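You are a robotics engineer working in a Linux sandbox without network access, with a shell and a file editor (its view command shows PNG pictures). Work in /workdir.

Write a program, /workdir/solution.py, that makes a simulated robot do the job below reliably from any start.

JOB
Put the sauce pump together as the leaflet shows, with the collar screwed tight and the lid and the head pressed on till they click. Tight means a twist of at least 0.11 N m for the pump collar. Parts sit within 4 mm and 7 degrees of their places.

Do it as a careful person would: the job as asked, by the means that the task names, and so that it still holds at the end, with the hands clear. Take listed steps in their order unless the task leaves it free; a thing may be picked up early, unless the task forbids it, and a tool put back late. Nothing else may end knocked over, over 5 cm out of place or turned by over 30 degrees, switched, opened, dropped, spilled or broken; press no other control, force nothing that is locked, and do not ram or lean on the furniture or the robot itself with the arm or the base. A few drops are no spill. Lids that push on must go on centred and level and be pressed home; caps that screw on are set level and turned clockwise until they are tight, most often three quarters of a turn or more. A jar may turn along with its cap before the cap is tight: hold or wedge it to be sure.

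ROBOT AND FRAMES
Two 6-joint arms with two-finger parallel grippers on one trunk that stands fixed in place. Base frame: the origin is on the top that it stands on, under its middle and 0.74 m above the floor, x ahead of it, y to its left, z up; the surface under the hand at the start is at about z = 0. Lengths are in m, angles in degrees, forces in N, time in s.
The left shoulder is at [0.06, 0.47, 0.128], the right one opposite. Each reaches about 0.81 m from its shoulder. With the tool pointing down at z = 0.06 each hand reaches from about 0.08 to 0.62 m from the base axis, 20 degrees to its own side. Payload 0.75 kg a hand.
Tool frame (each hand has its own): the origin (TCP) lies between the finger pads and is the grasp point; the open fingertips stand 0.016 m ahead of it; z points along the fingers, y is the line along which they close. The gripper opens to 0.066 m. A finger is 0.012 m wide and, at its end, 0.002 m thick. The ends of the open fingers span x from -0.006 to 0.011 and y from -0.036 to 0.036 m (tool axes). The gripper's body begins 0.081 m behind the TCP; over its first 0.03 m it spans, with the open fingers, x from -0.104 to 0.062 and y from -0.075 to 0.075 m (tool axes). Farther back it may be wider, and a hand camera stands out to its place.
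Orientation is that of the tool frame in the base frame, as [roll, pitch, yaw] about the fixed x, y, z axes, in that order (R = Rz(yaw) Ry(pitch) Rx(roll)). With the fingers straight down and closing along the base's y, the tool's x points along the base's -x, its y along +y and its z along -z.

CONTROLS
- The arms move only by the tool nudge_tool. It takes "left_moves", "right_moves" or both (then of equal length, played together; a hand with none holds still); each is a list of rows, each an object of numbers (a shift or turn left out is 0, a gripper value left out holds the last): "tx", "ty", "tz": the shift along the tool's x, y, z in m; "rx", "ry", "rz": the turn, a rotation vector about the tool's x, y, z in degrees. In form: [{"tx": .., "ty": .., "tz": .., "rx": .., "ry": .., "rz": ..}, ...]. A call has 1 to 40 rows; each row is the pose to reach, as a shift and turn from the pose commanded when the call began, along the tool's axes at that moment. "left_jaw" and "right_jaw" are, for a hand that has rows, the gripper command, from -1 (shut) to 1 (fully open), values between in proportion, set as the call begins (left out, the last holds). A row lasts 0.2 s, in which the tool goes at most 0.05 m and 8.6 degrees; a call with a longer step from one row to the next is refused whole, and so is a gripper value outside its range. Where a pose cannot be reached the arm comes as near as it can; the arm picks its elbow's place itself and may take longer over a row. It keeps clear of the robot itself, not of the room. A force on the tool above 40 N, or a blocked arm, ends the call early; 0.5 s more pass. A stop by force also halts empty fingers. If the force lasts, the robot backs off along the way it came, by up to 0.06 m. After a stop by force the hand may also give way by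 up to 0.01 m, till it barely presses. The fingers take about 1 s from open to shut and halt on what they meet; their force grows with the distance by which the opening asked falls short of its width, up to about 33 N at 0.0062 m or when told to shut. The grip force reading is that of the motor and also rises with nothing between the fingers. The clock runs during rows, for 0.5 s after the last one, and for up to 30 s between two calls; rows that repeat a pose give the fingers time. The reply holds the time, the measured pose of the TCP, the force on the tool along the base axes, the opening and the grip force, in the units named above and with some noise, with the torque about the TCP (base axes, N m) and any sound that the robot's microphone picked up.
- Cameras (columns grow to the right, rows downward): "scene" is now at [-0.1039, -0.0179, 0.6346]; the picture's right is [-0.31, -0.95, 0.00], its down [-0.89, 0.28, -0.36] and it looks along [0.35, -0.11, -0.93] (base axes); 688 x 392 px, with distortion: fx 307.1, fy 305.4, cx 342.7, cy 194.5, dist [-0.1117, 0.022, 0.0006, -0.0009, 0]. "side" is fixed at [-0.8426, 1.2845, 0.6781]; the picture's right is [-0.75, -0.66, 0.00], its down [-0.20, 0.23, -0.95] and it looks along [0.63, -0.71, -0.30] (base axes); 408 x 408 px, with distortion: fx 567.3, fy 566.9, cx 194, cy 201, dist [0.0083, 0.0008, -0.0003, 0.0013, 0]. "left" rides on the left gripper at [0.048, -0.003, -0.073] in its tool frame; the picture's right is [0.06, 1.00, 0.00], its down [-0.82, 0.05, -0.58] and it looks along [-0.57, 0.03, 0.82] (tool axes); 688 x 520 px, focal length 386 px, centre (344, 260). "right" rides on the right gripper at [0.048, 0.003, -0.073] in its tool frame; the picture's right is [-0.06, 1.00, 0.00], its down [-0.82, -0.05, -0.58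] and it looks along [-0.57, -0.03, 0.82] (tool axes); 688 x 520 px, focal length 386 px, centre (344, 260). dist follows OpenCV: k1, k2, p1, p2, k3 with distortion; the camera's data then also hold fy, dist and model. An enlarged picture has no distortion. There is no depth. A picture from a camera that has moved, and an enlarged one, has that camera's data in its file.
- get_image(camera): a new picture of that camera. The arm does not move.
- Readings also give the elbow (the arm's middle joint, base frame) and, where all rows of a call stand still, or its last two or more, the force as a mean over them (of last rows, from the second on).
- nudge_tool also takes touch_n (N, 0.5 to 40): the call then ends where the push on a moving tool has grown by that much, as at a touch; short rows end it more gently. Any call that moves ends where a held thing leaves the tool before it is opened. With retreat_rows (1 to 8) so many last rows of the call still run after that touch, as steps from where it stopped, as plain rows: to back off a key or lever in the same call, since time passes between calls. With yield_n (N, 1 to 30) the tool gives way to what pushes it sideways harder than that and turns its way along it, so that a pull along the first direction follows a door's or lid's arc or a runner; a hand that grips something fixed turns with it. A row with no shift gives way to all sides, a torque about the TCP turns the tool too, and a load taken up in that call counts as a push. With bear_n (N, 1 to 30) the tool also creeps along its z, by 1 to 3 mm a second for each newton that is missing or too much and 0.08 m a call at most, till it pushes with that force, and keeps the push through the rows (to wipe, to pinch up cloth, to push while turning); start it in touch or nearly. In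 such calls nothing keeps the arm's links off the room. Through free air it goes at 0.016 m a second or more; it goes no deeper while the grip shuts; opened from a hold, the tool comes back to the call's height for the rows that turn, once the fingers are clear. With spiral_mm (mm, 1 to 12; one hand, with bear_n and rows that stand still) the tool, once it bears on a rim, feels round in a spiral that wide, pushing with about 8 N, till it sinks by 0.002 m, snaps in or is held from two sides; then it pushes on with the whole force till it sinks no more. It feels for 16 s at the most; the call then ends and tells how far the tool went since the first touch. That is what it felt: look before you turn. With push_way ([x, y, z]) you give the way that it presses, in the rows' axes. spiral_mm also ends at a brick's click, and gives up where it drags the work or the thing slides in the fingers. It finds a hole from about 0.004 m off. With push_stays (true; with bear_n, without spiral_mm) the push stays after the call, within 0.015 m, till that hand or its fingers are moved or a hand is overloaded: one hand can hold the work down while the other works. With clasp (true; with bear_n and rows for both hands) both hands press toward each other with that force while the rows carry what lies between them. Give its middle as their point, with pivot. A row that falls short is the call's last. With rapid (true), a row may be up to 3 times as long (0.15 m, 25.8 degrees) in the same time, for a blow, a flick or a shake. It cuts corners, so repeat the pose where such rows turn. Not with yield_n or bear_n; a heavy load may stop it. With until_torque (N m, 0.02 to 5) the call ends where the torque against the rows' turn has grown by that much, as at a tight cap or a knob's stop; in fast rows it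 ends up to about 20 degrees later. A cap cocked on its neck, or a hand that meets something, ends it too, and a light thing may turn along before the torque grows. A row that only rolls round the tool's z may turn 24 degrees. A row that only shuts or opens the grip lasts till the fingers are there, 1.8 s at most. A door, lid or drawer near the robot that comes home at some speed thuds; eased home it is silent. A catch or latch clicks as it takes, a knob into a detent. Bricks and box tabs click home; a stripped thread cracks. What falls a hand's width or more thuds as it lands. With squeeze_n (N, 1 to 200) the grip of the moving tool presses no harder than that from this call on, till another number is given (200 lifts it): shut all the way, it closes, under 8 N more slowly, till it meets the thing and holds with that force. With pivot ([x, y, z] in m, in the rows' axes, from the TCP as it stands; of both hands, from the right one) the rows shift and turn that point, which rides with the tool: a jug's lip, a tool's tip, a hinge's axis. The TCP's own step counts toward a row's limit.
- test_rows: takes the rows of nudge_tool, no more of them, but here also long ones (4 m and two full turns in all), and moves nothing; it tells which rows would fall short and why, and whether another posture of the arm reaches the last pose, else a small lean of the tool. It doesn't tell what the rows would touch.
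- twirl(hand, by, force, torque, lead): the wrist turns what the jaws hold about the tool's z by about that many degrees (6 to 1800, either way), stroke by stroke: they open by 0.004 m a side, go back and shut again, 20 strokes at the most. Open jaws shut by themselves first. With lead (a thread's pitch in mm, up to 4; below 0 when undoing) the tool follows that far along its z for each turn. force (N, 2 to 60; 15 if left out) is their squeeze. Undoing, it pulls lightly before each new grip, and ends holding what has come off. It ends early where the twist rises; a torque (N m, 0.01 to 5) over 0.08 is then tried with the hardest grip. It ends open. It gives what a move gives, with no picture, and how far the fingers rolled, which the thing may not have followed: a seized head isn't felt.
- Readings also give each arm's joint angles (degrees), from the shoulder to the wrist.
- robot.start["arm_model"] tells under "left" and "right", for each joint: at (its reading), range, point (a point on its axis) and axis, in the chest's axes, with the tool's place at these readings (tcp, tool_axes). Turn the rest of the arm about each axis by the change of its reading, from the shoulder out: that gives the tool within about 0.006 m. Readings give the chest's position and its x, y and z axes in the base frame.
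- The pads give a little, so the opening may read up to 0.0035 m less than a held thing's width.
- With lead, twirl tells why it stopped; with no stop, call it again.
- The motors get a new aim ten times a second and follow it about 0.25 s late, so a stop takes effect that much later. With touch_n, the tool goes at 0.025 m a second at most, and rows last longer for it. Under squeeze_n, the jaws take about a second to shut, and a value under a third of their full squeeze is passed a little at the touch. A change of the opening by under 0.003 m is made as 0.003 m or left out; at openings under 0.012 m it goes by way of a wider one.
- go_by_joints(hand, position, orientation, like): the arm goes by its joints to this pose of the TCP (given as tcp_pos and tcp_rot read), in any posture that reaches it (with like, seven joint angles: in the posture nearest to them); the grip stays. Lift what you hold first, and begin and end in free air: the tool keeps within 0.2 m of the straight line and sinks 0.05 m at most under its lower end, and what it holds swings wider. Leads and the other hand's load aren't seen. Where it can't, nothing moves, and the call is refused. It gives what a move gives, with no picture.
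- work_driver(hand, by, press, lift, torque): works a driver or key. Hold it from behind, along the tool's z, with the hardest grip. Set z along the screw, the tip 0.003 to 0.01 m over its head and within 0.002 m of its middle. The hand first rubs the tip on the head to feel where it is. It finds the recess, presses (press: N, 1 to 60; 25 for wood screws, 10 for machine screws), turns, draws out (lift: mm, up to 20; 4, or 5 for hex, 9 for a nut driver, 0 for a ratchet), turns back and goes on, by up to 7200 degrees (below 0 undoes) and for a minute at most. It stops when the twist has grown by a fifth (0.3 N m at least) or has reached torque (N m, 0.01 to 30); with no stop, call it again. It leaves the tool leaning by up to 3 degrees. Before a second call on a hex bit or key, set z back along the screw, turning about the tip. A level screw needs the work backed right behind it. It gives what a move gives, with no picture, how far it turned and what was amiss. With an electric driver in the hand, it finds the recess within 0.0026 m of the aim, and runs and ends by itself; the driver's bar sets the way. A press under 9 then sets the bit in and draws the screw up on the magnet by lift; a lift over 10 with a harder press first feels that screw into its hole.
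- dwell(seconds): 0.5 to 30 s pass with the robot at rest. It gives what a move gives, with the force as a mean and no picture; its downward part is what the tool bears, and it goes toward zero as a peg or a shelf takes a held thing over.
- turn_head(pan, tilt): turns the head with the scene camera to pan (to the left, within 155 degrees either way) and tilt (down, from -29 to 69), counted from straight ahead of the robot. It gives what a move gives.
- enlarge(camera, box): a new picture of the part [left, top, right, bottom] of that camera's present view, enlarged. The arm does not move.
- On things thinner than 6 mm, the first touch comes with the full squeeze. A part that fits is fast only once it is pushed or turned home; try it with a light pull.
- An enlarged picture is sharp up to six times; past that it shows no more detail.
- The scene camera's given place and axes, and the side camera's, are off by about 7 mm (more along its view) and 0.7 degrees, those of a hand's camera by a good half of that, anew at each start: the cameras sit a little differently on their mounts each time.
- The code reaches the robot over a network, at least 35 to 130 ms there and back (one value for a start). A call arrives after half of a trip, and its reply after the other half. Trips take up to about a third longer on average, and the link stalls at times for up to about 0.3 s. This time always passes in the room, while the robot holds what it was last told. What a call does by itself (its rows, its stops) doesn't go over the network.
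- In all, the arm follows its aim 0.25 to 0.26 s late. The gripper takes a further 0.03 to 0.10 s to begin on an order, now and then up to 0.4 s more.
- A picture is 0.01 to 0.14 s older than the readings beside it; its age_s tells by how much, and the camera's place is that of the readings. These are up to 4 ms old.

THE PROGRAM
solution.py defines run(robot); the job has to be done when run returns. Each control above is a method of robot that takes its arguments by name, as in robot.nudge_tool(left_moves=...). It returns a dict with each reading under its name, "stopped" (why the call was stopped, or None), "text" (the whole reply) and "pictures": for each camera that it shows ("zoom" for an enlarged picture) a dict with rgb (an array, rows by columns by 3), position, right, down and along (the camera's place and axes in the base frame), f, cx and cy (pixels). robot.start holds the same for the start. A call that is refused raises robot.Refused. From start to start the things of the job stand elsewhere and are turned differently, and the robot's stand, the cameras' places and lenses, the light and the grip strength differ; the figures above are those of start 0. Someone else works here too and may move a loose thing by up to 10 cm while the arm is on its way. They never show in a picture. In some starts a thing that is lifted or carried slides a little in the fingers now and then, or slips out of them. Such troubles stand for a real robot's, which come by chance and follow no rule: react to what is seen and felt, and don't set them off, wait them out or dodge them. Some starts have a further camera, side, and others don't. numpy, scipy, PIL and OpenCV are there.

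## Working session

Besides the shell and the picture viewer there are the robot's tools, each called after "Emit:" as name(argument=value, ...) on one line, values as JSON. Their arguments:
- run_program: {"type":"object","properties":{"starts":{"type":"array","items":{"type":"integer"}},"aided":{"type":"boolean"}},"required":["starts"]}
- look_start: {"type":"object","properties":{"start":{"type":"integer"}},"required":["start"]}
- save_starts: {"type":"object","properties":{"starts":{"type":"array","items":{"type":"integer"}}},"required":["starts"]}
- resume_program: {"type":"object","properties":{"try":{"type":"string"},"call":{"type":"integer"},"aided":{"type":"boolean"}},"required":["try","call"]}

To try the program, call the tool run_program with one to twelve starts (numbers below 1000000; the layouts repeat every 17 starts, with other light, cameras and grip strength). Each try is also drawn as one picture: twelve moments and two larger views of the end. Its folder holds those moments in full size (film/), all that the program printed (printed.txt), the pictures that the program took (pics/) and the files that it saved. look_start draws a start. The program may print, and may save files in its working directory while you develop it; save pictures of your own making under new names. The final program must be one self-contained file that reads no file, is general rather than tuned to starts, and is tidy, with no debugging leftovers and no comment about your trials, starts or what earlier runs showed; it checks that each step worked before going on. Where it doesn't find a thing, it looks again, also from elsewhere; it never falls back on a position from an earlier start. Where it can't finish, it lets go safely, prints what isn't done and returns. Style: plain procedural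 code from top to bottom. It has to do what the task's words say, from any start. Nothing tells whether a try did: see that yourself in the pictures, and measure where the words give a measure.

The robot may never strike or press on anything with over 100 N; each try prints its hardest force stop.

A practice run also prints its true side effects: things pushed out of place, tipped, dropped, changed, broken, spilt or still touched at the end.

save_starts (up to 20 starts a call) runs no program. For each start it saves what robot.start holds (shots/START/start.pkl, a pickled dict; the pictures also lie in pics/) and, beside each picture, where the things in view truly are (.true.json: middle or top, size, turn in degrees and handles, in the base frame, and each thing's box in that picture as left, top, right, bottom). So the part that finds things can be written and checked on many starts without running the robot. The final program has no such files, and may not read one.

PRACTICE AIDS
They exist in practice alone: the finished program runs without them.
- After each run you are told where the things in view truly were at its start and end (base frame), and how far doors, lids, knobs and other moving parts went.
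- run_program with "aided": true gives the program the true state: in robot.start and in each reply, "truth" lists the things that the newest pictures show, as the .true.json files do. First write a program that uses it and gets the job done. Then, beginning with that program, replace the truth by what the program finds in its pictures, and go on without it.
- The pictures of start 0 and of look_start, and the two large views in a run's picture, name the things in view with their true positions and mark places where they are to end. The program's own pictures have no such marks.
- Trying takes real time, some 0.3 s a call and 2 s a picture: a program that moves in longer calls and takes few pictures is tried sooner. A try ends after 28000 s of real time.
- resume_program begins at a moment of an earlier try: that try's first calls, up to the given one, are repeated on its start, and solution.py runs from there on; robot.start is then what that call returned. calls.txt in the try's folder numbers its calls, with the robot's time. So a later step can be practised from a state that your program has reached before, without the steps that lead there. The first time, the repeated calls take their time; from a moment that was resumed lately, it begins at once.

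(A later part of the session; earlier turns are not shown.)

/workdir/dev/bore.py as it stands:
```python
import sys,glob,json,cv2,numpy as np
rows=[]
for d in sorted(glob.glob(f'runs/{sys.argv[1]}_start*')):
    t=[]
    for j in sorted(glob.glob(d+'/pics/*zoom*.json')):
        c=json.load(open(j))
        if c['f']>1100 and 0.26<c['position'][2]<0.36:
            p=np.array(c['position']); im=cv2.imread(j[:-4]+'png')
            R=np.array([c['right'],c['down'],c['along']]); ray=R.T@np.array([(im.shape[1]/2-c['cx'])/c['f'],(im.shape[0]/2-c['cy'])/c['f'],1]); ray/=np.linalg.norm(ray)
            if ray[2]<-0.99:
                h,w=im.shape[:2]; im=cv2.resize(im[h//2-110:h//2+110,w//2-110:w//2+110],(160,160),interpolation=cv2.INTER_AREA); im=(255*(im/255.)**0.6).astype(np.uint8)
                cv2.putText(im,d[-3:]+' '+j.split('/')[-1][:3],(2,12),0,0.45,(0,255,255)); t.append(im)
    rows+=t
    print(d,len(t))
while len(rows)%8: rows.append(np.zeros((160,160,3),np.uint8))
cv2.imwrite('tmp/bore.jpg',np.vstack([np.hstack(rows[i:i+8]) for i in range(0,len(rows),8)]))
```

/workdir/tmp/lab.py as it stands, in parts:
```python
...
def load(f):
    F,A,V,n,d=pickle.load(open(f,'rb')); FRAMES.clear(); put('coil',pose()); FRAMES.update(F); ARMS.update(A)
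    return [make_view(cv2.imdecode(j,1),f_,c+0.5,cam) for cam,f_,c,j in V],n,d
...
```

View /workdir/tmp/cat.jpg

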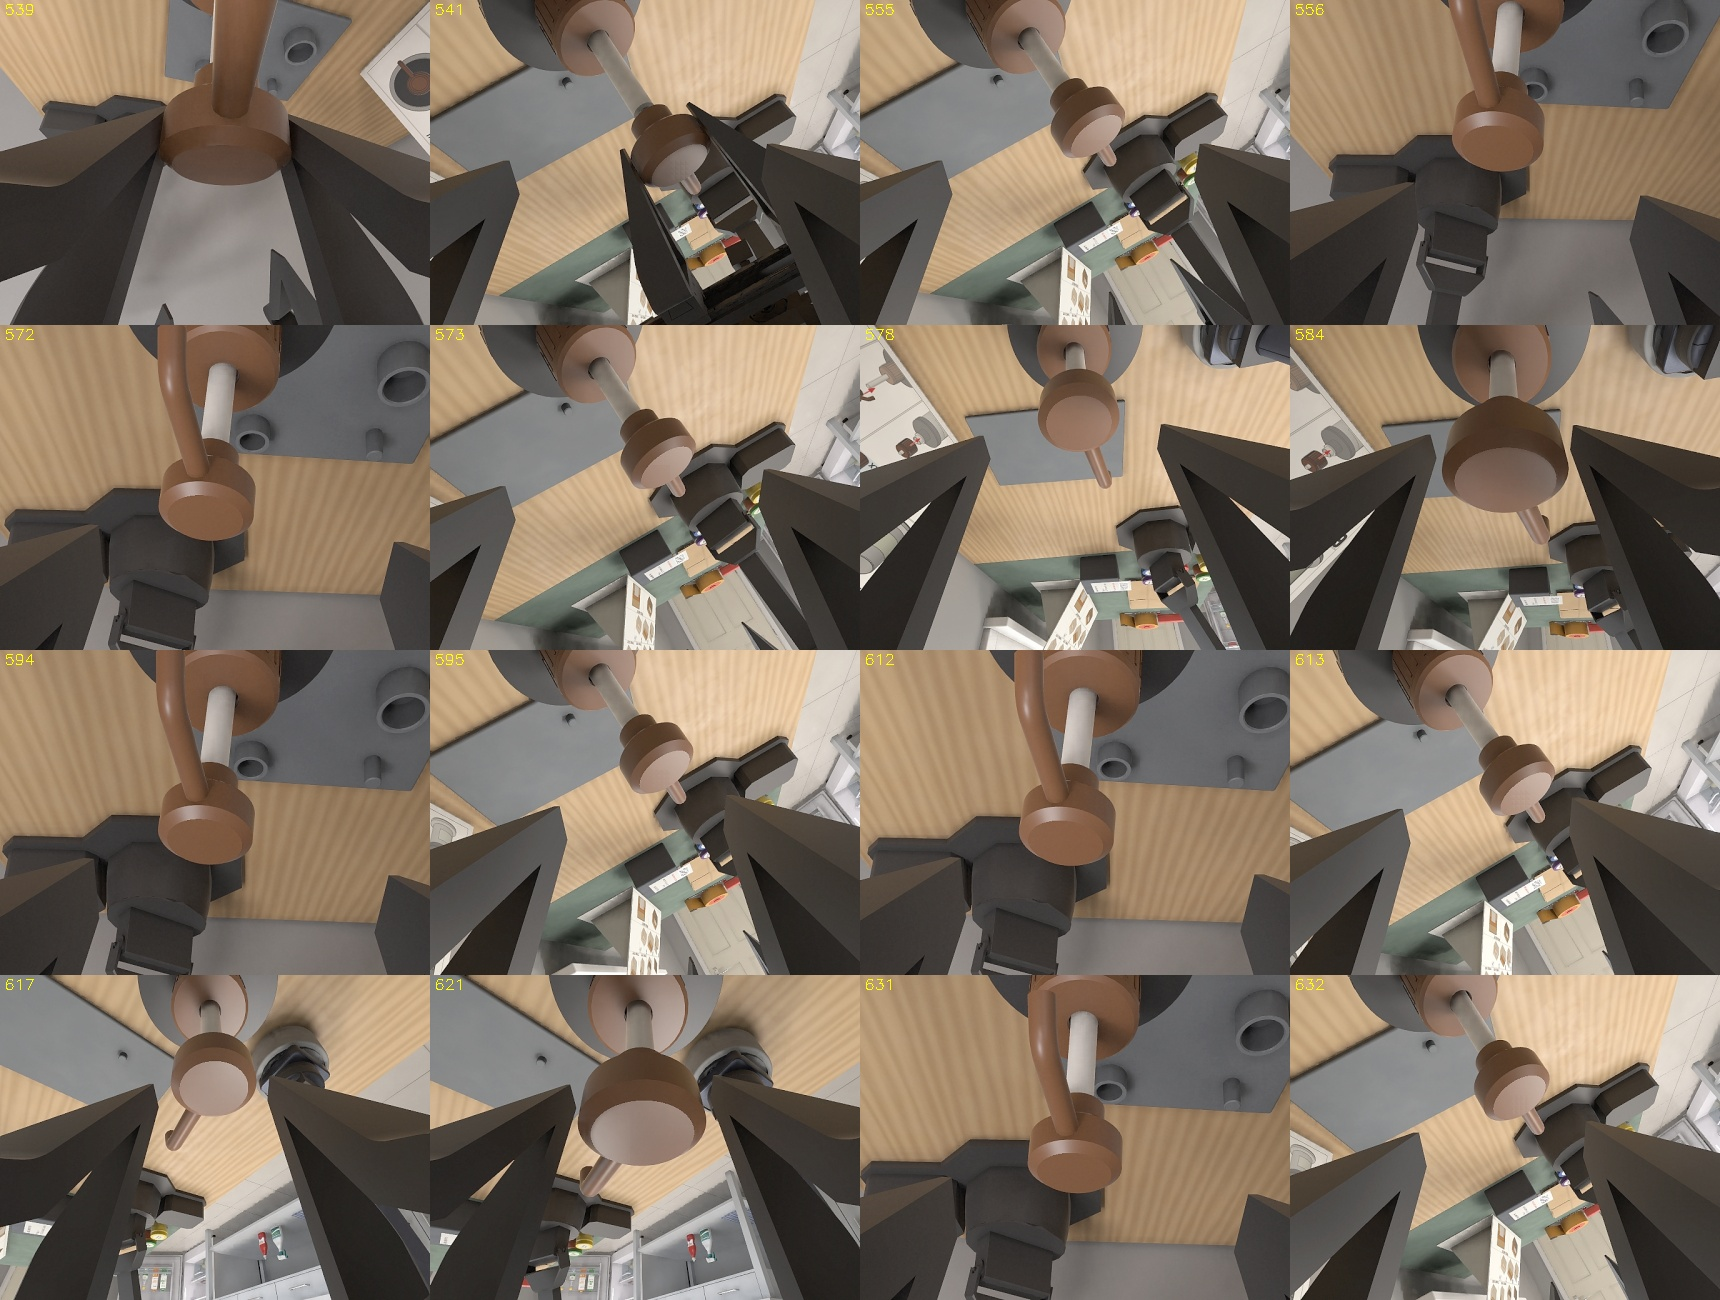

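Emit:
run_program(starts=[681,686,690,693,696,697,700,701,706,707,711,713])

```text
start 681: the program ran to its end; ended at 802 s after 534 calls; force stops 0; side effects: none; picture: runs/042_start681/film.png
truly, at the start (base frame, m): sauce pot middle [0.205, -0.033, 0.059], turned 126.0 degrees; pump barrel middle [0.33, -0.182, 0.073], turned 55.0 degrees; valve ball middle [0.238, -0.274, 0.015], turned 43.0 degrees; pump spring middle [0.273, -0.284, 0.046], turned -174.0 degrees; pump plunger middle [0.196, -0.282, 0.058], turned -81.0 degrees; pot lid middle [0.316, 0.193, 0.028], turned 73.0 degrees; pump collar middle [0.133, 0.21, 0.026], turned 162.0 degrees; pump head middle [0.147, 0.126, 0.024], turned -111.0 degrees; sauce pump works board middle [0.239, -0.235, 0.017], turned -81.0 degrees; label feeder middle [0.226, 0.64, 0.038], turned -90.0 degrees; sauce pump cap board middle [0.255, 0.17, 0.009], turned -90.0 degrees; sauce pump leaflet middle [0.504, 0.02, 0.133], turned -91.0 degrees
truly, at the end (base frame, m): sauce pot middle [0.205, -0.033, 0.059], turned 126.0 degrees; pump barrel middle [0.205, -0.033, 0.094], turned 83.0 degrees; pump spring middle [0.205, -0.033, 0.089], turned -167.0 degrees; pump plunger middle [0.205, -0.033, 0.176], turned 69.0 degrees; pot lid middle [0.205, -0.033, 0.124], turned 41.0 degrees; pump collar middle [0.205, -0.033, 0.148], turned -165.0 degrees; pump head middle [0.225, -0.019, 0.228], turned 127.0 degrees; sauce pump works board middle [0.238, -0.235, 0.017], turned -81.0 degrees; sauce pump cap board middle [0.255, 0.17, 0.009], turned -90.0 degrees; label feeder middle [0.226, 0.64, 0.038], turned -90.0 degrees
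The sauce pump is put together.

start 686: the program ran to its end; ended at 823 s after 566 calls; force stops 0; side effects: none; picture: runs/042_start686/film.png
truly, at the start (base frame, m): sauce pot middle [0.219, -0.021, 0.059], turned -135.0 degrees; pump barrel middle [0.352, -0.196, 0.073], turned -164.0 degrees; valve ball middle [0.157, -0.317, 0.015], turned -111.0 degrees; pump spring middle [0.24, -0.316, 0.046], turned -35.0 degrees; pump plunger middle [0.204, -0.297, 0.058], turned -97.0 degrees; pot lid middle [0.293, 0.164, 0.028], turned -34.0 degrees; pump collar middle [0.161, 0.258, 0.024], turned 22.0 degrees; pump head middle [0.125, 0.142, 0.024], turned -108.0 degrees; sauce pump works board middle [0.259, -0.263, 0.017], turned -97.0 degrees; sauce pump leaflet middle [0.502, -0.031, 0.133], turned -90.0 degrees; sauce pump cap board middle [0.255, 0.17, 0.009], turned -90.0 degrees
truly, at the end (base frame, m): sauce pot middle [0.219, -0.021, 0.059], turned -135.0 degrees; pump barrel middle [0.219, -0.021, 0.094], turned -139.0 degrees; pump spring middle [0.22, -0.021, 0.089], turned -42.0 degrees; pump plunger middle [0.219, -0.022, 0.176], turned 158.0 degrees; pot lid middle [0.219, -0.021, 0.124], turned -85.0 degrees; pump collar middle [0.219, -0.021, 0.148], turned -98.0 degrees; pump head middle [0.201, -0.005, 0.228], turned -135.0 degrees; sauce pump works board middle [0.259, -0.264, 0.017], turned -97.0 degrees; sauce pump cap board middle [0.255, 0.17, 0.009], turned -90.0 degrees; label feeder middle [0.226, 0.64, 0.038], turned -90.0 degrees
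Setback: the left arm was stopped: stopped in row 7 (left hand): the held thing left the tool; the commanded pose is now the measured one
The sauce pump is put together.

start 690: the program ran to its end; ended at 823 s after 548 calls; force stops 0; side effects: none; picture: runs/042_start690/film.png
truly, at the start (base frame, m): sauce pot middle [0.227, -0.056, 0.059], turned -15.0 degrees; pump barrel middle [0.313, -0.305, 0.073], turned 114.0 degrees; valve ball middle [0.253, -0.277, 0.015], turned -21.0 degrees; pump spring middle [0.153, -0.232, 0.046], turned 146.0 degrees; pump plunger middle [0.179, -0.286, 0.058], turned -92.0 degrees; pot lid middle [0.311, 0.203, 0.028], turned 12.0 degrees; pump collar middle [0.354, 0.079, 0.024], turned -19.0 degrees; pump head middle [0.265, 0.038, 0.016], turned -59.0 degrees; label feeder middle [0.226, 0.64, 0.038], turned -90.0 degrees; sauce pump works board middle [0.23, -0.248, 0.017], turned -92.0 degrees; sauce pump leaflet middle [0.495, -0.03, 0.133], turned -90.0 degrees; sauce pump cap board middle [0.255, 0.17, 0.009], turned -90.0 degrees
truly, at the end (base frame, m): sauce pot middle [0.227, -0.056, 0.059], turned -15.0 degrees; pump barrel middle [0.227, -0.055, 0.094], turned 146.0 degrees; pump spring middle [0.227, -0.055, 0.089], turned -72.0 degrees; pump plunger middle [0.227, -0.055, 0.176], turned 23.0 degrees; pot lid middle [0.227, -0.056, 0.124], turned 122.0 degrees; pump collar middle [0.227, -0.056, 0.148], turned -93.0 degrees; pump head middle [0.221, -0.079, 0.228], turned -15.0 degrees; sauce pump works board middle [0.23, -0.248, 0.017], turned -92.0 degrees; sauce pump cap board middle [0.255, 0.17, 0.009], turned -90.0 degrees; label feeder middle [0.226, 0.64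, 0.038], turned -90.0 degrees
The sauce pump is put together.

start 693: the program ran to its end; ended at 858 s after 564 calls; force stops 0; side effects: none; picture: runs/042_start693/film.png
truly, at the start (base frame, m): sauce pot middle [0.145, -0.013, 0.059], turned -94.0 degrees; pump barrel middle [0.219, -0.164, 0.073], turned 90.0 degrees; valve ball middle [0.267, -0.311, 0.015], turned -23.0 degrees; pump spring middle [0.143, -0.141, 0.038], turned 170.0 degrees; pump plunger middle [0.138, -0.284, 0.058], turned -88.0 degrees; pot lid middle [0.272, 0.213, 0.028], turned 84.0 degrees; pump collar middle [0.096, 0.228, 0.026], turned 115.0 degrees; pump head middle [0.133, 0.115, 0.024], turned -18.0 degrees; sauce pump works board middle [0.187, -0.242, 0.017], turned -88.0 degrees; label feeder middle [0.176, 0.64, 0.038], turned -90.0 degrees; sauce pump cap board middle [0.205, 0.17, 0.009], turned -90.0 degrees
truly, at the end (base frame, m): sauce pot middle [0.145, -0.014, 0.059], turned -94.0 degrees; pump barrel middle [0.145, -0.013, 0.094], turned 100.0 degrees; pump spring middle [0.145, -0.013, 0.089], turned 115.0 degrees; pump plunger middle [0.145, -0.013, 0.176], turned 149.0 degrees; pot lid middle [0.145, -0.014, 0.124], turned 52.0 degrees; pump collar middle [0.145, -0.014, 0.148], turned 139.0 degrees; pump head middle [0.121, -0.012, 0.228], turned -94.0 degrees; sauce pump works board middle [0.187, -0.242, 0.017], turned -88.0 degrees; sauce pump cap board middle [0.205, 0.17, 0.009], turned -90.0 degrees; label feeder middle [0.176, 0.64, 0.038], turned -90.0 degrees; sauce pump leaflet middle [0.453, -0.007, 0.133], turned -90.0 degrees
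Setback: the head does not sit in its place
The sauce pump is put together.

start 696: the program ran to its end; ended at 765 s after 537 calls; force stops 0; side effects: none; picture: runs/042_start696/film.png
truly, at the start (base frame, m): sauce pot middle [0.274, -0.058, 0.059], turned -88.0 degrees; pump barrel middle [0.361, -0.169, 0.073], turned -59.0 degrees; valve ball middle [0.337, -0.223, 0.015], turned -73.0 degrees; pump spring middle [0.417, -0.349, 0.01], turned 1.0 degrees; pump plunger middle [0.29, -0.27, 0.058], turned -90.0 degrees; pot lid middle [0.357, 0.224, 0.028], turned 89.0 degrees; pump collar middle [0.217, 0.248, 0.023], turned 151.0 degrees; pump head middle [0.332, 0.105, 0.017], turned -162.0 degrees; sauce pump works board middle [0.34, -0.23, 0.017], turned -90.0 degrees; sauce pump cap board middle [0.351, 0.176, 0.009], turned -93.0 degrees; sauce pump leaflet middle [0.597, 0.075, 0.133], turned -92.0 degrees
truly, at the end (base frame, m): sauce pot middle [0.274, -0.058, 0.059], turned -88.0 degrees; pump barrel middle [0.274, -0.058, 0.094], turned -46.0 degrees; valve ball middle [0.275, -0.059, 0.041], turned -14.0 degrees; pump spring middle [0.274, -0.059, 0.089], turned 173.0 degrees; pump plunger middle [0.274, -0.059, 0.176], turned 150.0 degrees; pot lid middle [0.274, -0.058, 0.124], turned 73.0 degrees; pump collar middle [0.274, -0.058, 0.148], turned -130.0 degrees; pump head middle [0.249, -0.058, 0.227], turned -91.0 degrees; sauce pump works board middle [0.339, -0.231, 0.017], turned -90.0 degrees; sauce pump cap board middle [0.351, 0.176, 0.009], turned -93.0 degrees; label feeder middle [0.326, 0.64, 0.038], turned -90.0 degrees
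The sauce pump is put together.

start 697: the program ran to its end; ended at 898 s after 581 calls; force stops 0; side effects: none; picture: runs/042_start697/film.png
truly, at the start (base frame, m): sauce pot middle [0.213, -0.044, 0.059], turned -116.0 degrees; pump barrel middle [0.28, -0.217, 0.073], turned -38.0 degrees; pump spring middle [0.083, -0.262, 0.01], turned -89.0 degrees; pump plunger middle [0.19, -0.27, 0.058], turned -90.0 degrees; pot lid middle [0.354, 0.262, 0.025], turned 166.0 degrees; pump collar middle [0.214, 0.135, 0.026], turned -112.0 degrees; pump head middle [0.081, 0.163, 0.016], turned -26.0 degrees; label feeder middle [0.226, 0.64, 0.038], turned -90.0 degrees; sauce pump works board middle [0.24, -0.23, 0.017], turned -90.0 degrees; sauce pump cap board middle [0.255, 0.17, 0.009], turned -90.0 degrees
truly, at the end (base frame, m): sauce pot middle [0.213, -0.044, 0.059], turned -116.0 degrees; pump barrel middle [0.213, -0.044, 0.094], turned -9.0 degrees; pump spring middle [0.213, -0.044, 0.089], turned -85.0 degrees; pump plunger middle [0.213, -0.044, 0.176], turned 45.0 degrees; pot lid middle [0.213, -0.044, 0.124], turned -135.0 degrees; pump collar middle [0.213, -0.044, 0.148], turned 147.0 degrees; pump head middle [0.19, -0.034, 0.228], turned -113.0 degrees; sauce pump works board middle [0.239, -0.231, 0.017], turned -90.0 degrees; sauce pump cap board middle [0.255, 0.17, 0.009], turned -90.0 degrees; label feeder middle [0.226, 0.64, 0.038], turned -90.0 degrees; sauce pump leaflet middle [0.503, -0.043, 0.133], turned -89.0 degrees
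Setback: the lid is not where it was
Setback: the head had to be taken anew
The sauce pump is put together.

start 700: the program ran to its end; ended at 843 s after 539 calls; force stops 0; side effects: none; picture: runs/042_start700/film.png
truly, at the start (base frame, m): sauce pot middle [0.202, -0.04, 0.059], turned -59.0 degrees; pump barrel middle [0.323, -0.07, 0.016], turned 179.0 degrees; valve ball middle [0.258, -0.201, 0.015], turned 40.0 degrees; pump spring middle [0.081, -0.273, 0.01], turned -90.0 degrees; pump plunger middle [0.19, -0.27, 0.058], turned -90.0 degrees; pot lid middle [0.321, 0.186, 0.028], turned -84.0 degrees; pump collar middle [0.22, 0.189, 0.026], turned -95.0 degrees; pump head middle [0.146, 0.326, 0.016], turned 78.0 degrees; sauce pump leaflet middle [0.501, 0.032, 0.133], turned -93.0 degrees; sauce pump cap board middle [0.255, 0.17, 0.009], turned -90.0 degrees; sauce pump works board middle [0.24, -0.23, 0.017], turned -90.0 degrees
truly, at the end (base frame, m): sauce pot middle [0.202, -0.04, 0.059], turned -59.0 degrees; pump barrel middle [0.203, -0.04, 0.094], turned -114.0 degrees; valve ball middle [0.203, -0.04, 0.041], turned 23.0 degrees; pump spring middle [0.203, -0.039, 0.089], turned -175.0 degrees; pump plunger middle [0.203, -0.039, 0.176], turned 58.0 degrees; pot lid middle [0.202, -0.04, 0.124], turned 124.0 degrees; pump collar middle [0.202, -0.04, 0.148], turned -91.0 degrees; pump head middle [0.182, -0.051, 0.227], turned -60.0 degrees; sauce pump works board middle [0.24, -0.23, 0.017], turned -90.0 degrees; sauce pump cap board middle [0.255, 0.17, 0.009], turned -90.0 degrees; label feeder middle [0.226, 0.64, 0.038], turned -90.0 degrees; sauce pump leaflet middle [0.501, 0.032, 0.133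], turned -93.0 degrees
The sauce pump is put together.

start 701: the program ran to its end; ended at 830 s after 517 calls; force stops 0; side effects: none; picture: runs/042_start701/film.png
truly, at the start (base frame, m): sauce pot middle [0.262, -0.002, 0.059], turned 104.0 degrees; pump barrel middle [0.275, -0.115, 0.032], turned 25.0 degrees; valve ball middle [0.172, -0.32, 0.015], turned 6.0 degrees; pump spring middle [0.369, -0.119, 0.01], turned 153.0 degrees; pump plunger middle [0.203, -0.303, 0.058], turned -85.0 degrees; pot lid middle [0.315, 0.17, 0.028], turned -90.0 degrees; pump collar middle [0.117, 0.205, 0.023], turned 130.0 degrees; pump head middle [0.186, 0.128, 0.024], turned -90.0 degrees; label feeder middle [0.226, 0.64, 0.038], turned -90.0 degrees; sauce pump works board middle [0.249, -0.258, 0.017], turned -85.0 degrees; sauce pump leaflet middle [0.5, -0.107, 0.133], turned -92.0 degrees; sauce pump cap board middle [0.255, 0.17, 0.009], turned -90.0 degrees
truly, at the end (base frame, m): sauce pot middle [0.262, -0.002, 0.059], turned 104.0 degrees; pump barrel middle [0.263, -0.001, 0.094], turned 43.0 degrees; pump spring middle [0.262, -0.001, 0.089], turned 48.0 degrees; pump plunger middle [0.263, -0.001, 0.176], turned 152.0 degrees; pot lid middle [0.262, -0.002, 0.124], turned -106.0 degrees; pump collar middle [0.262, -0.002, 0.148], turned 163.0 degrees; pump head middle [0.287, 0.004, 0.227], turned 105.0 degrees; sauce pump works board middle [0.247, -0.26, 0.017], turned -84.0 degrees; sauce pump cap board middle [0.255, 0.17, 0.009], turned -90.0 degrees; label feeder middle [0.226, 0.64, 0.038], turned -90.0 degrees; sauce pump leaflet middle [0.5, -0.107, 0.133], turned -92.0 degrees
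The sauce pump is put together.

start 706: the program ran to its end; ended at 799 s after 517 calls; force stops 0; side effects: none; picture: runs/042_start706/film.png
truly, at the start (base frame, m): sauce pot middle [0.184, -0.05, 0.059], turned 75.0 degrees; pump barrel middle [0.371, -0.384, 0.016], turned 20.0 degrees; valve ball middle [0.09, -0.221, 0.007], turned 25.0 degrees; pump spring middle [0.152, -0.174, 0.046], turned -57.0 degrees; pump plunger middle [0.19, -0.27, 0.058], turned -90.0 degrees; pot lid middle [0.315, 0.17, 0.028], turned -90.0 degrees; pump collar middle [0.137, 0.207, 0.026], turned -62.0 degrees; pump head middle [0.126, 0.116, 0.024], turned -79.0 degrees; sauce pump works board middle [0.24, -0.23, 0.017], turned -90.0 degrees; label feeder middle [0.226, 0.64, 0.038], turned -90.0 degrees; sauce pump leaflet middle [0.497, -0.049, 0.133], turned -90.0 degrees; sauce pump cap board middle [0.255, 0.17, 0.009], turned -90.0 degrees
truly, at the end (base frame, m): sauce pot middle [0.184, -0.05, 0.059], turned 75.0 degrees; pump barrel middle [0.184, -0.049, 0.094], turned -100.0 degrees; pump spring middle [0.185, -0.049, 0.089], turned 71.0 degrees; pump plunger middle [0.184, -0.05, 0.176], turned 59.0 degrees; pot lid middle [0.184, -0.05, 0.124], turned 14.0 degrees; pump collar middle [0.184, -0.05, 0.148], turned -39.0 degrees; pump head middle [0.208, -0.055, 0.227], turned 76.0 degrees; sauce pump works board middle [0.24, -0.23, 0.017], turned -90.0 degrees; sauce pump cap board middle [0.255, 0.17, 0.009], turned -90.0 degrees; label feeder middle [0.226, 0.64, 0.038], turned -90.0 degrees; sauce pump leaflet middle [0.497, -0.049, 0.133], turned -90.0 degrees
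The sauce pump is put together.

start 707: the program ran to its end; ended at 879 s after 569 calls; force stops 0; side effects: none; picture: runs/042_start707/film.png
truly, at the start (base frame, m): sauce pot middle [0.227, -0.056, 0.059], turned -15.0 degrees; pump barrel middle [0.313, -0.305, 0.073], turned 114.0 degrees; pump spring middle [0.153, -0.232, 0.046], turned 146.0 degrees; pump plunger middle [0.179, -0.286, 0.058], turned -92.0 degrees; pot lid middle [0.311, 0.203, 0.028], turned 12.0 degrees; pump collar middle [0.354, 0.079, 0.024], turned -19.0 degrees; pump head middle [0.265, 0.038, 0.016], turned -59.0 degrees; label feeder middle [0.226, 0.64, 0.038], turned -90.0 degrees; sauce pump works board middle [0.23, -0.248, 0.017], turned -92.0 degrees; sauce pump leaflet middle [0.495, -0.03, 0.133], turned -90.0 degrees; sauce pump cap board middle [0.255, 0.17, 0.009], turned -90.0 degrees
truly, at the end (base frame, m): sauce pot middle [0.227, -0.056, 0.059], turned -15.0 degrees; pump barrel middle [0.227, -0.056, 0.094], turned 156.0 degrees; pump spring middle [0.227, -0.057, 0.089], turned 160.0 degrees; pump plunger middle [0.227, -0.057, 0.176], turned 147.0 degrees; pot lid middle [0.227, -0.056, 0.124], turned -160.0 degrees; pump collar middle [0.227, -0.056, 0.148], turned -88.0 degrees; pump head middle [0.222, -0.081, 0.228], turned -14.0 degrees; sauce pump works board middle [0.23, -0.248, 0.017], turned -92.0 degrees; sauce pump cap board middle [0.255, 0.17, 0.009], turned -90.0 degrees; label feeder middle [0.226, 0.64, 0.038], turned -90.0 degrees; sauce pump leaflet middle [0.495, -0.03, 0.133], turned -90.0 degrees
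The sauce pump is put together.

start 711: the program ran to its end; ended at 737 s after 492 calls; force stops 0; side effects: none; picture: runs/042_start711/film.png
truly, at the start (base frame, m): sauce pot middle [0.181, -0.052, 0.059], turned -4.0 degrees; pump barrel middle [0.137, -0.206, 0.073], turned 117.0 degrees; valve ball middle [0.005, -0.272, 0.007], turned -119.0 degrees; pump spring middle [0.373, -0.353, 0.01], turned -175.0 degrees; pump plunger middle [0.19, -0.27, 0.058], turned -90.0 degrees; pot lid middle [0.305, 0.195, 0.028], turned 16.0 degrees; pump collar middle [0.189, 0.211, 0.026], turned -87.0 degrees; pump head middle [0.098, 0.221, 0.018], turned -98.0 degrees; label feeder middle [0.226, 0.64, 0.038], turned -90.0 degrees; sauce pump works board middle [0.24, -0.23, 0.017], turned -90.0 degrees; sauce pump cap board middle [0.251, 0.172, 0.009], turned -87.0 degrees
truly, at the end (base frame, m): sauce pot middle [0.181, -0.052, 0.059], turned -4.0 degrees; pump barrel middle [0.181, -0.052, 0.094], turned 56.0 degrees; valve ball middle [0.181, -0.052, 0.041], turned -152.0 degrees; pump spring middle [0.181, -0.052, 0.089], turned -115.0 degrees; pump plunger middle [0.181, -0.052, 0.176], turned 62.0 degrees; pot lid middle [0.181, -0.052, 0.124], turned 119.0 degrees; pump collar middle [0.181, -0.052, 0.148], turned 155.0 degrees; pump head middle [0.181, -0.077, 0.227], turned 1.0 degrees; sauce pump works board middle [0.24, -0.23, 0.017], turned -90.0 degrees; sauce pump cap board middle [0.251, 0.172, 0.009], turned -87.0 degrees; label feeder middle [0.226, 0.64, 0.038], turned -90.0 degrees; sauce pump leaflet middle [0.495, -0.03, 0.133], turned -90.0 degrees
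The sauce pump is put together.

start 713: the program ran to its end; ended at 917 s after 616 calls; force stops 0; side effects: none; picture: runs/042_start713/film.png
truly, at the start (base frame, m): sauce pot middle [0.274, -0.058, 0.059], turned -88.0 degrees; pump barrel middle [0.361, -0.169, 0.073], turned -59.0 degrees; valve ball middle [0.337, -0.223, 0.015], turned -73.0 degrees; pump spring middle [0.417, -0.349, 0.01], turned 1.0 degrees; pump plunger middle [0.29, -0.27, 0.058], turned -90.0 degrees; pot lid middle [0.357, 0.224, 0.028], turned 89.0 degrees; pump collar middle [0.217, 0.248, 0.023], turned 151.0 degrees; pump head middle [0.332, 0.105, 0.017], turned -162.0 degrees; sauce pump cap board middle [0.351, 0.176, 0.009], turned -93.0 degrees; sauce pump leaflet middle [0.597, 0.075, 0.133], turned -92.0 degrees; sauce pump works board middle [0.34, -0.23, 0.017], turned -90.0 degrees
truly, at the end (base frame, m): sauce pot middle [0.274, -0.058, 0.059], turned -89.0 degrees; pump barrel middle [0.275, -0.058, 0.094], turned -46.0 degrees; pump spring middle [0.274, -0.058, 0.089], turned 83.0 degrees; pump plunger middle [0.275, -0.057, 0.176], turned 147.0 degrees; pot lid middle [0.274, -0.058, 0.124], turned 58.0 degrees; pump collar middle [0.274, -0.058, 0.148], turned -134.0 degrees; pump head middle [0.25, -0.057, 0.228], turned -92.0 degrees; sauce pump works board middle [0.34, -0.23, 0.017], turned -90.0 degrees; sauce pump cap board middle [0.351, 0.176, 0.009], turned -93.0 degrees; label feeder middle [0.326, 0.64, 0.038], turned -90.0 degrees
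Setback: the head does not sit in its place
Setback: the head does not sit in its place
The sauce pump is put together.
```

```bash
cd /workdir && python3 dev/bore.py 042 >/dev/null; cmp solution.py keep/final_041.py && echo same; for d in 041_start682 042_start686 042_start693 042_start697 042_start713; do echo $d $(grep dwell runs/$d/calls.txt | cut -d' ' -f1-2 | tr '\n' ';'); done
python3 - <<'E'
import cv2,numpy as np,glob,json
def scene_after(run,call):
    calls=[l.split() for l in open(f'runs/{run}/calls.txt')]
    k=sum(c[3] in('enlarge','get_image') for c in calls[:call])
    js=[j for j in sorted(glob.glob(f'runs/{run}/pics/*.json')) if 'true' not in j and not j.split('/')[-1].startswith('000')]
    return js,k
rows=[]
for run in ('041_start682','042_start686','042_start697'):
    dw=[int(l.split()[0]) for l in open(f'runs/{run}/calls.txt') if 'dwell' in l][0]
    js,k=scene_after(run,dw); js=[j for j in js if 'zoom' in j]; k-=3
    def view(start):
        f,c,w=425,np.array([425,210]),np.zeros((510,850,3),np.uint8)
        for j in js[start:start+9]:
            t=json.load(open(j)); s=f/t['f']; cv2.warpAffine(cv2.imread(j[:-4]+'png'),np.c_[s*np.eye(2),c-s*np.array([t['cx'],t['cy']])],(850,510),w,borderMode=cv2.BORDER_TRANSPARENT)
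        return w[90:440,130:720]
    sc=[json.load(open(j))['position'][2]>0.55 for j in js]
    st=[i for i in range(len(js)-9) if all(sc[i:i+9]) and not sc[i+9] or all(sc[i:i+9]) and not sc[i-1]]
    a=max(i for i in st if i<k-1 and i+9<=k); b=min(i for i in st if i>=k)
    im=np.hstack([view(a),view(b)]).copy(); cv2.putText(im,run+'  before | after the setback',(4,16),0,0.55,(0,255,255),2); rows.append(im)
cv2.imwrite('tmp/setbacks.jpg',np.vstack(rows))
E
```

```text
same
041_start682 313 435.4;
042_start686 45 50.5;
042_start693 524 774.8;
042_start697 35 31.6;502 750.5;
042_start713 542 781.5;578 844.5;
```

View /workdir/tmp/bore.jpg

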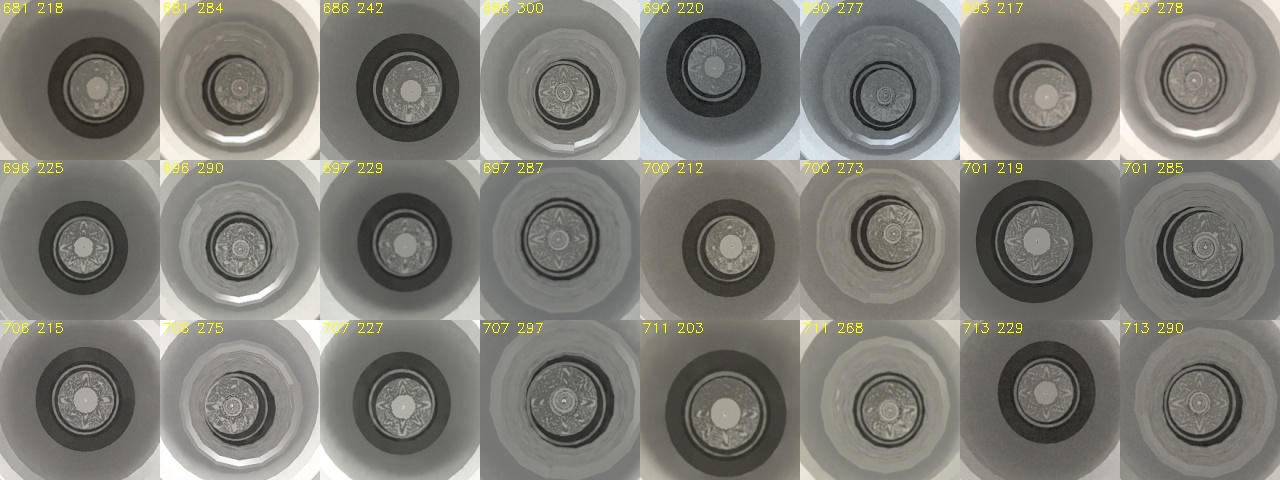

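View /workdir/tmp/setbacks.jpg

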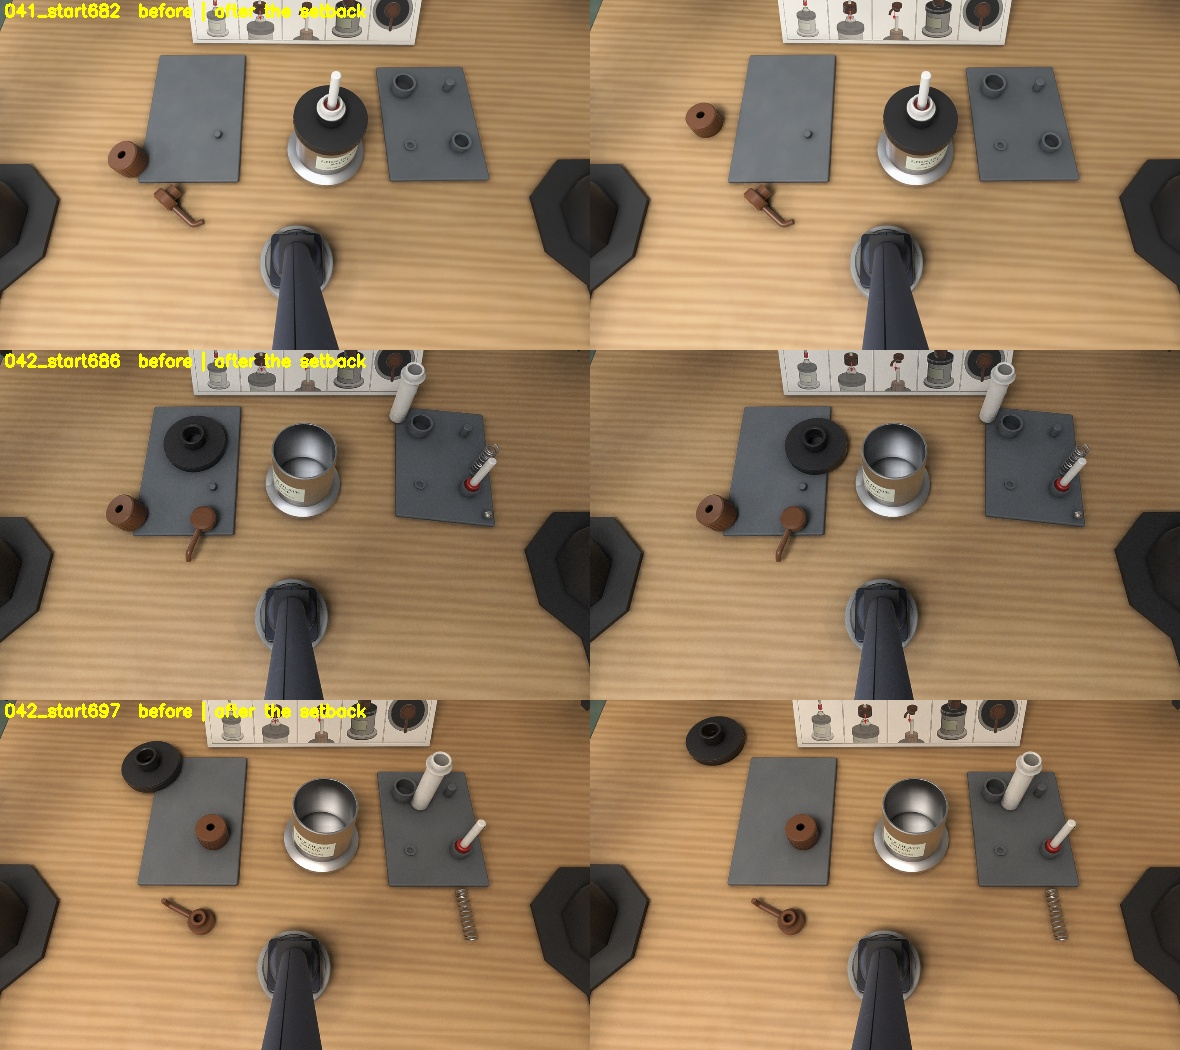

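```bash
cd /workdir && cmp solution.py runs/042_start713/solution.py && echo "same file as last tried" && grep -n -i -E "print\(|open\(|truth|pickle|debug|trial|earlier run|todo" solution.py; python3 -m py_compile solution.py
```

```text
same file as last tried
1965:        print(f'Setback: {trouble}')
1996:    print('Not done: ' + ', '.join(step[0] for step in steps) if steps else 'The sauce pump is put together.')
```

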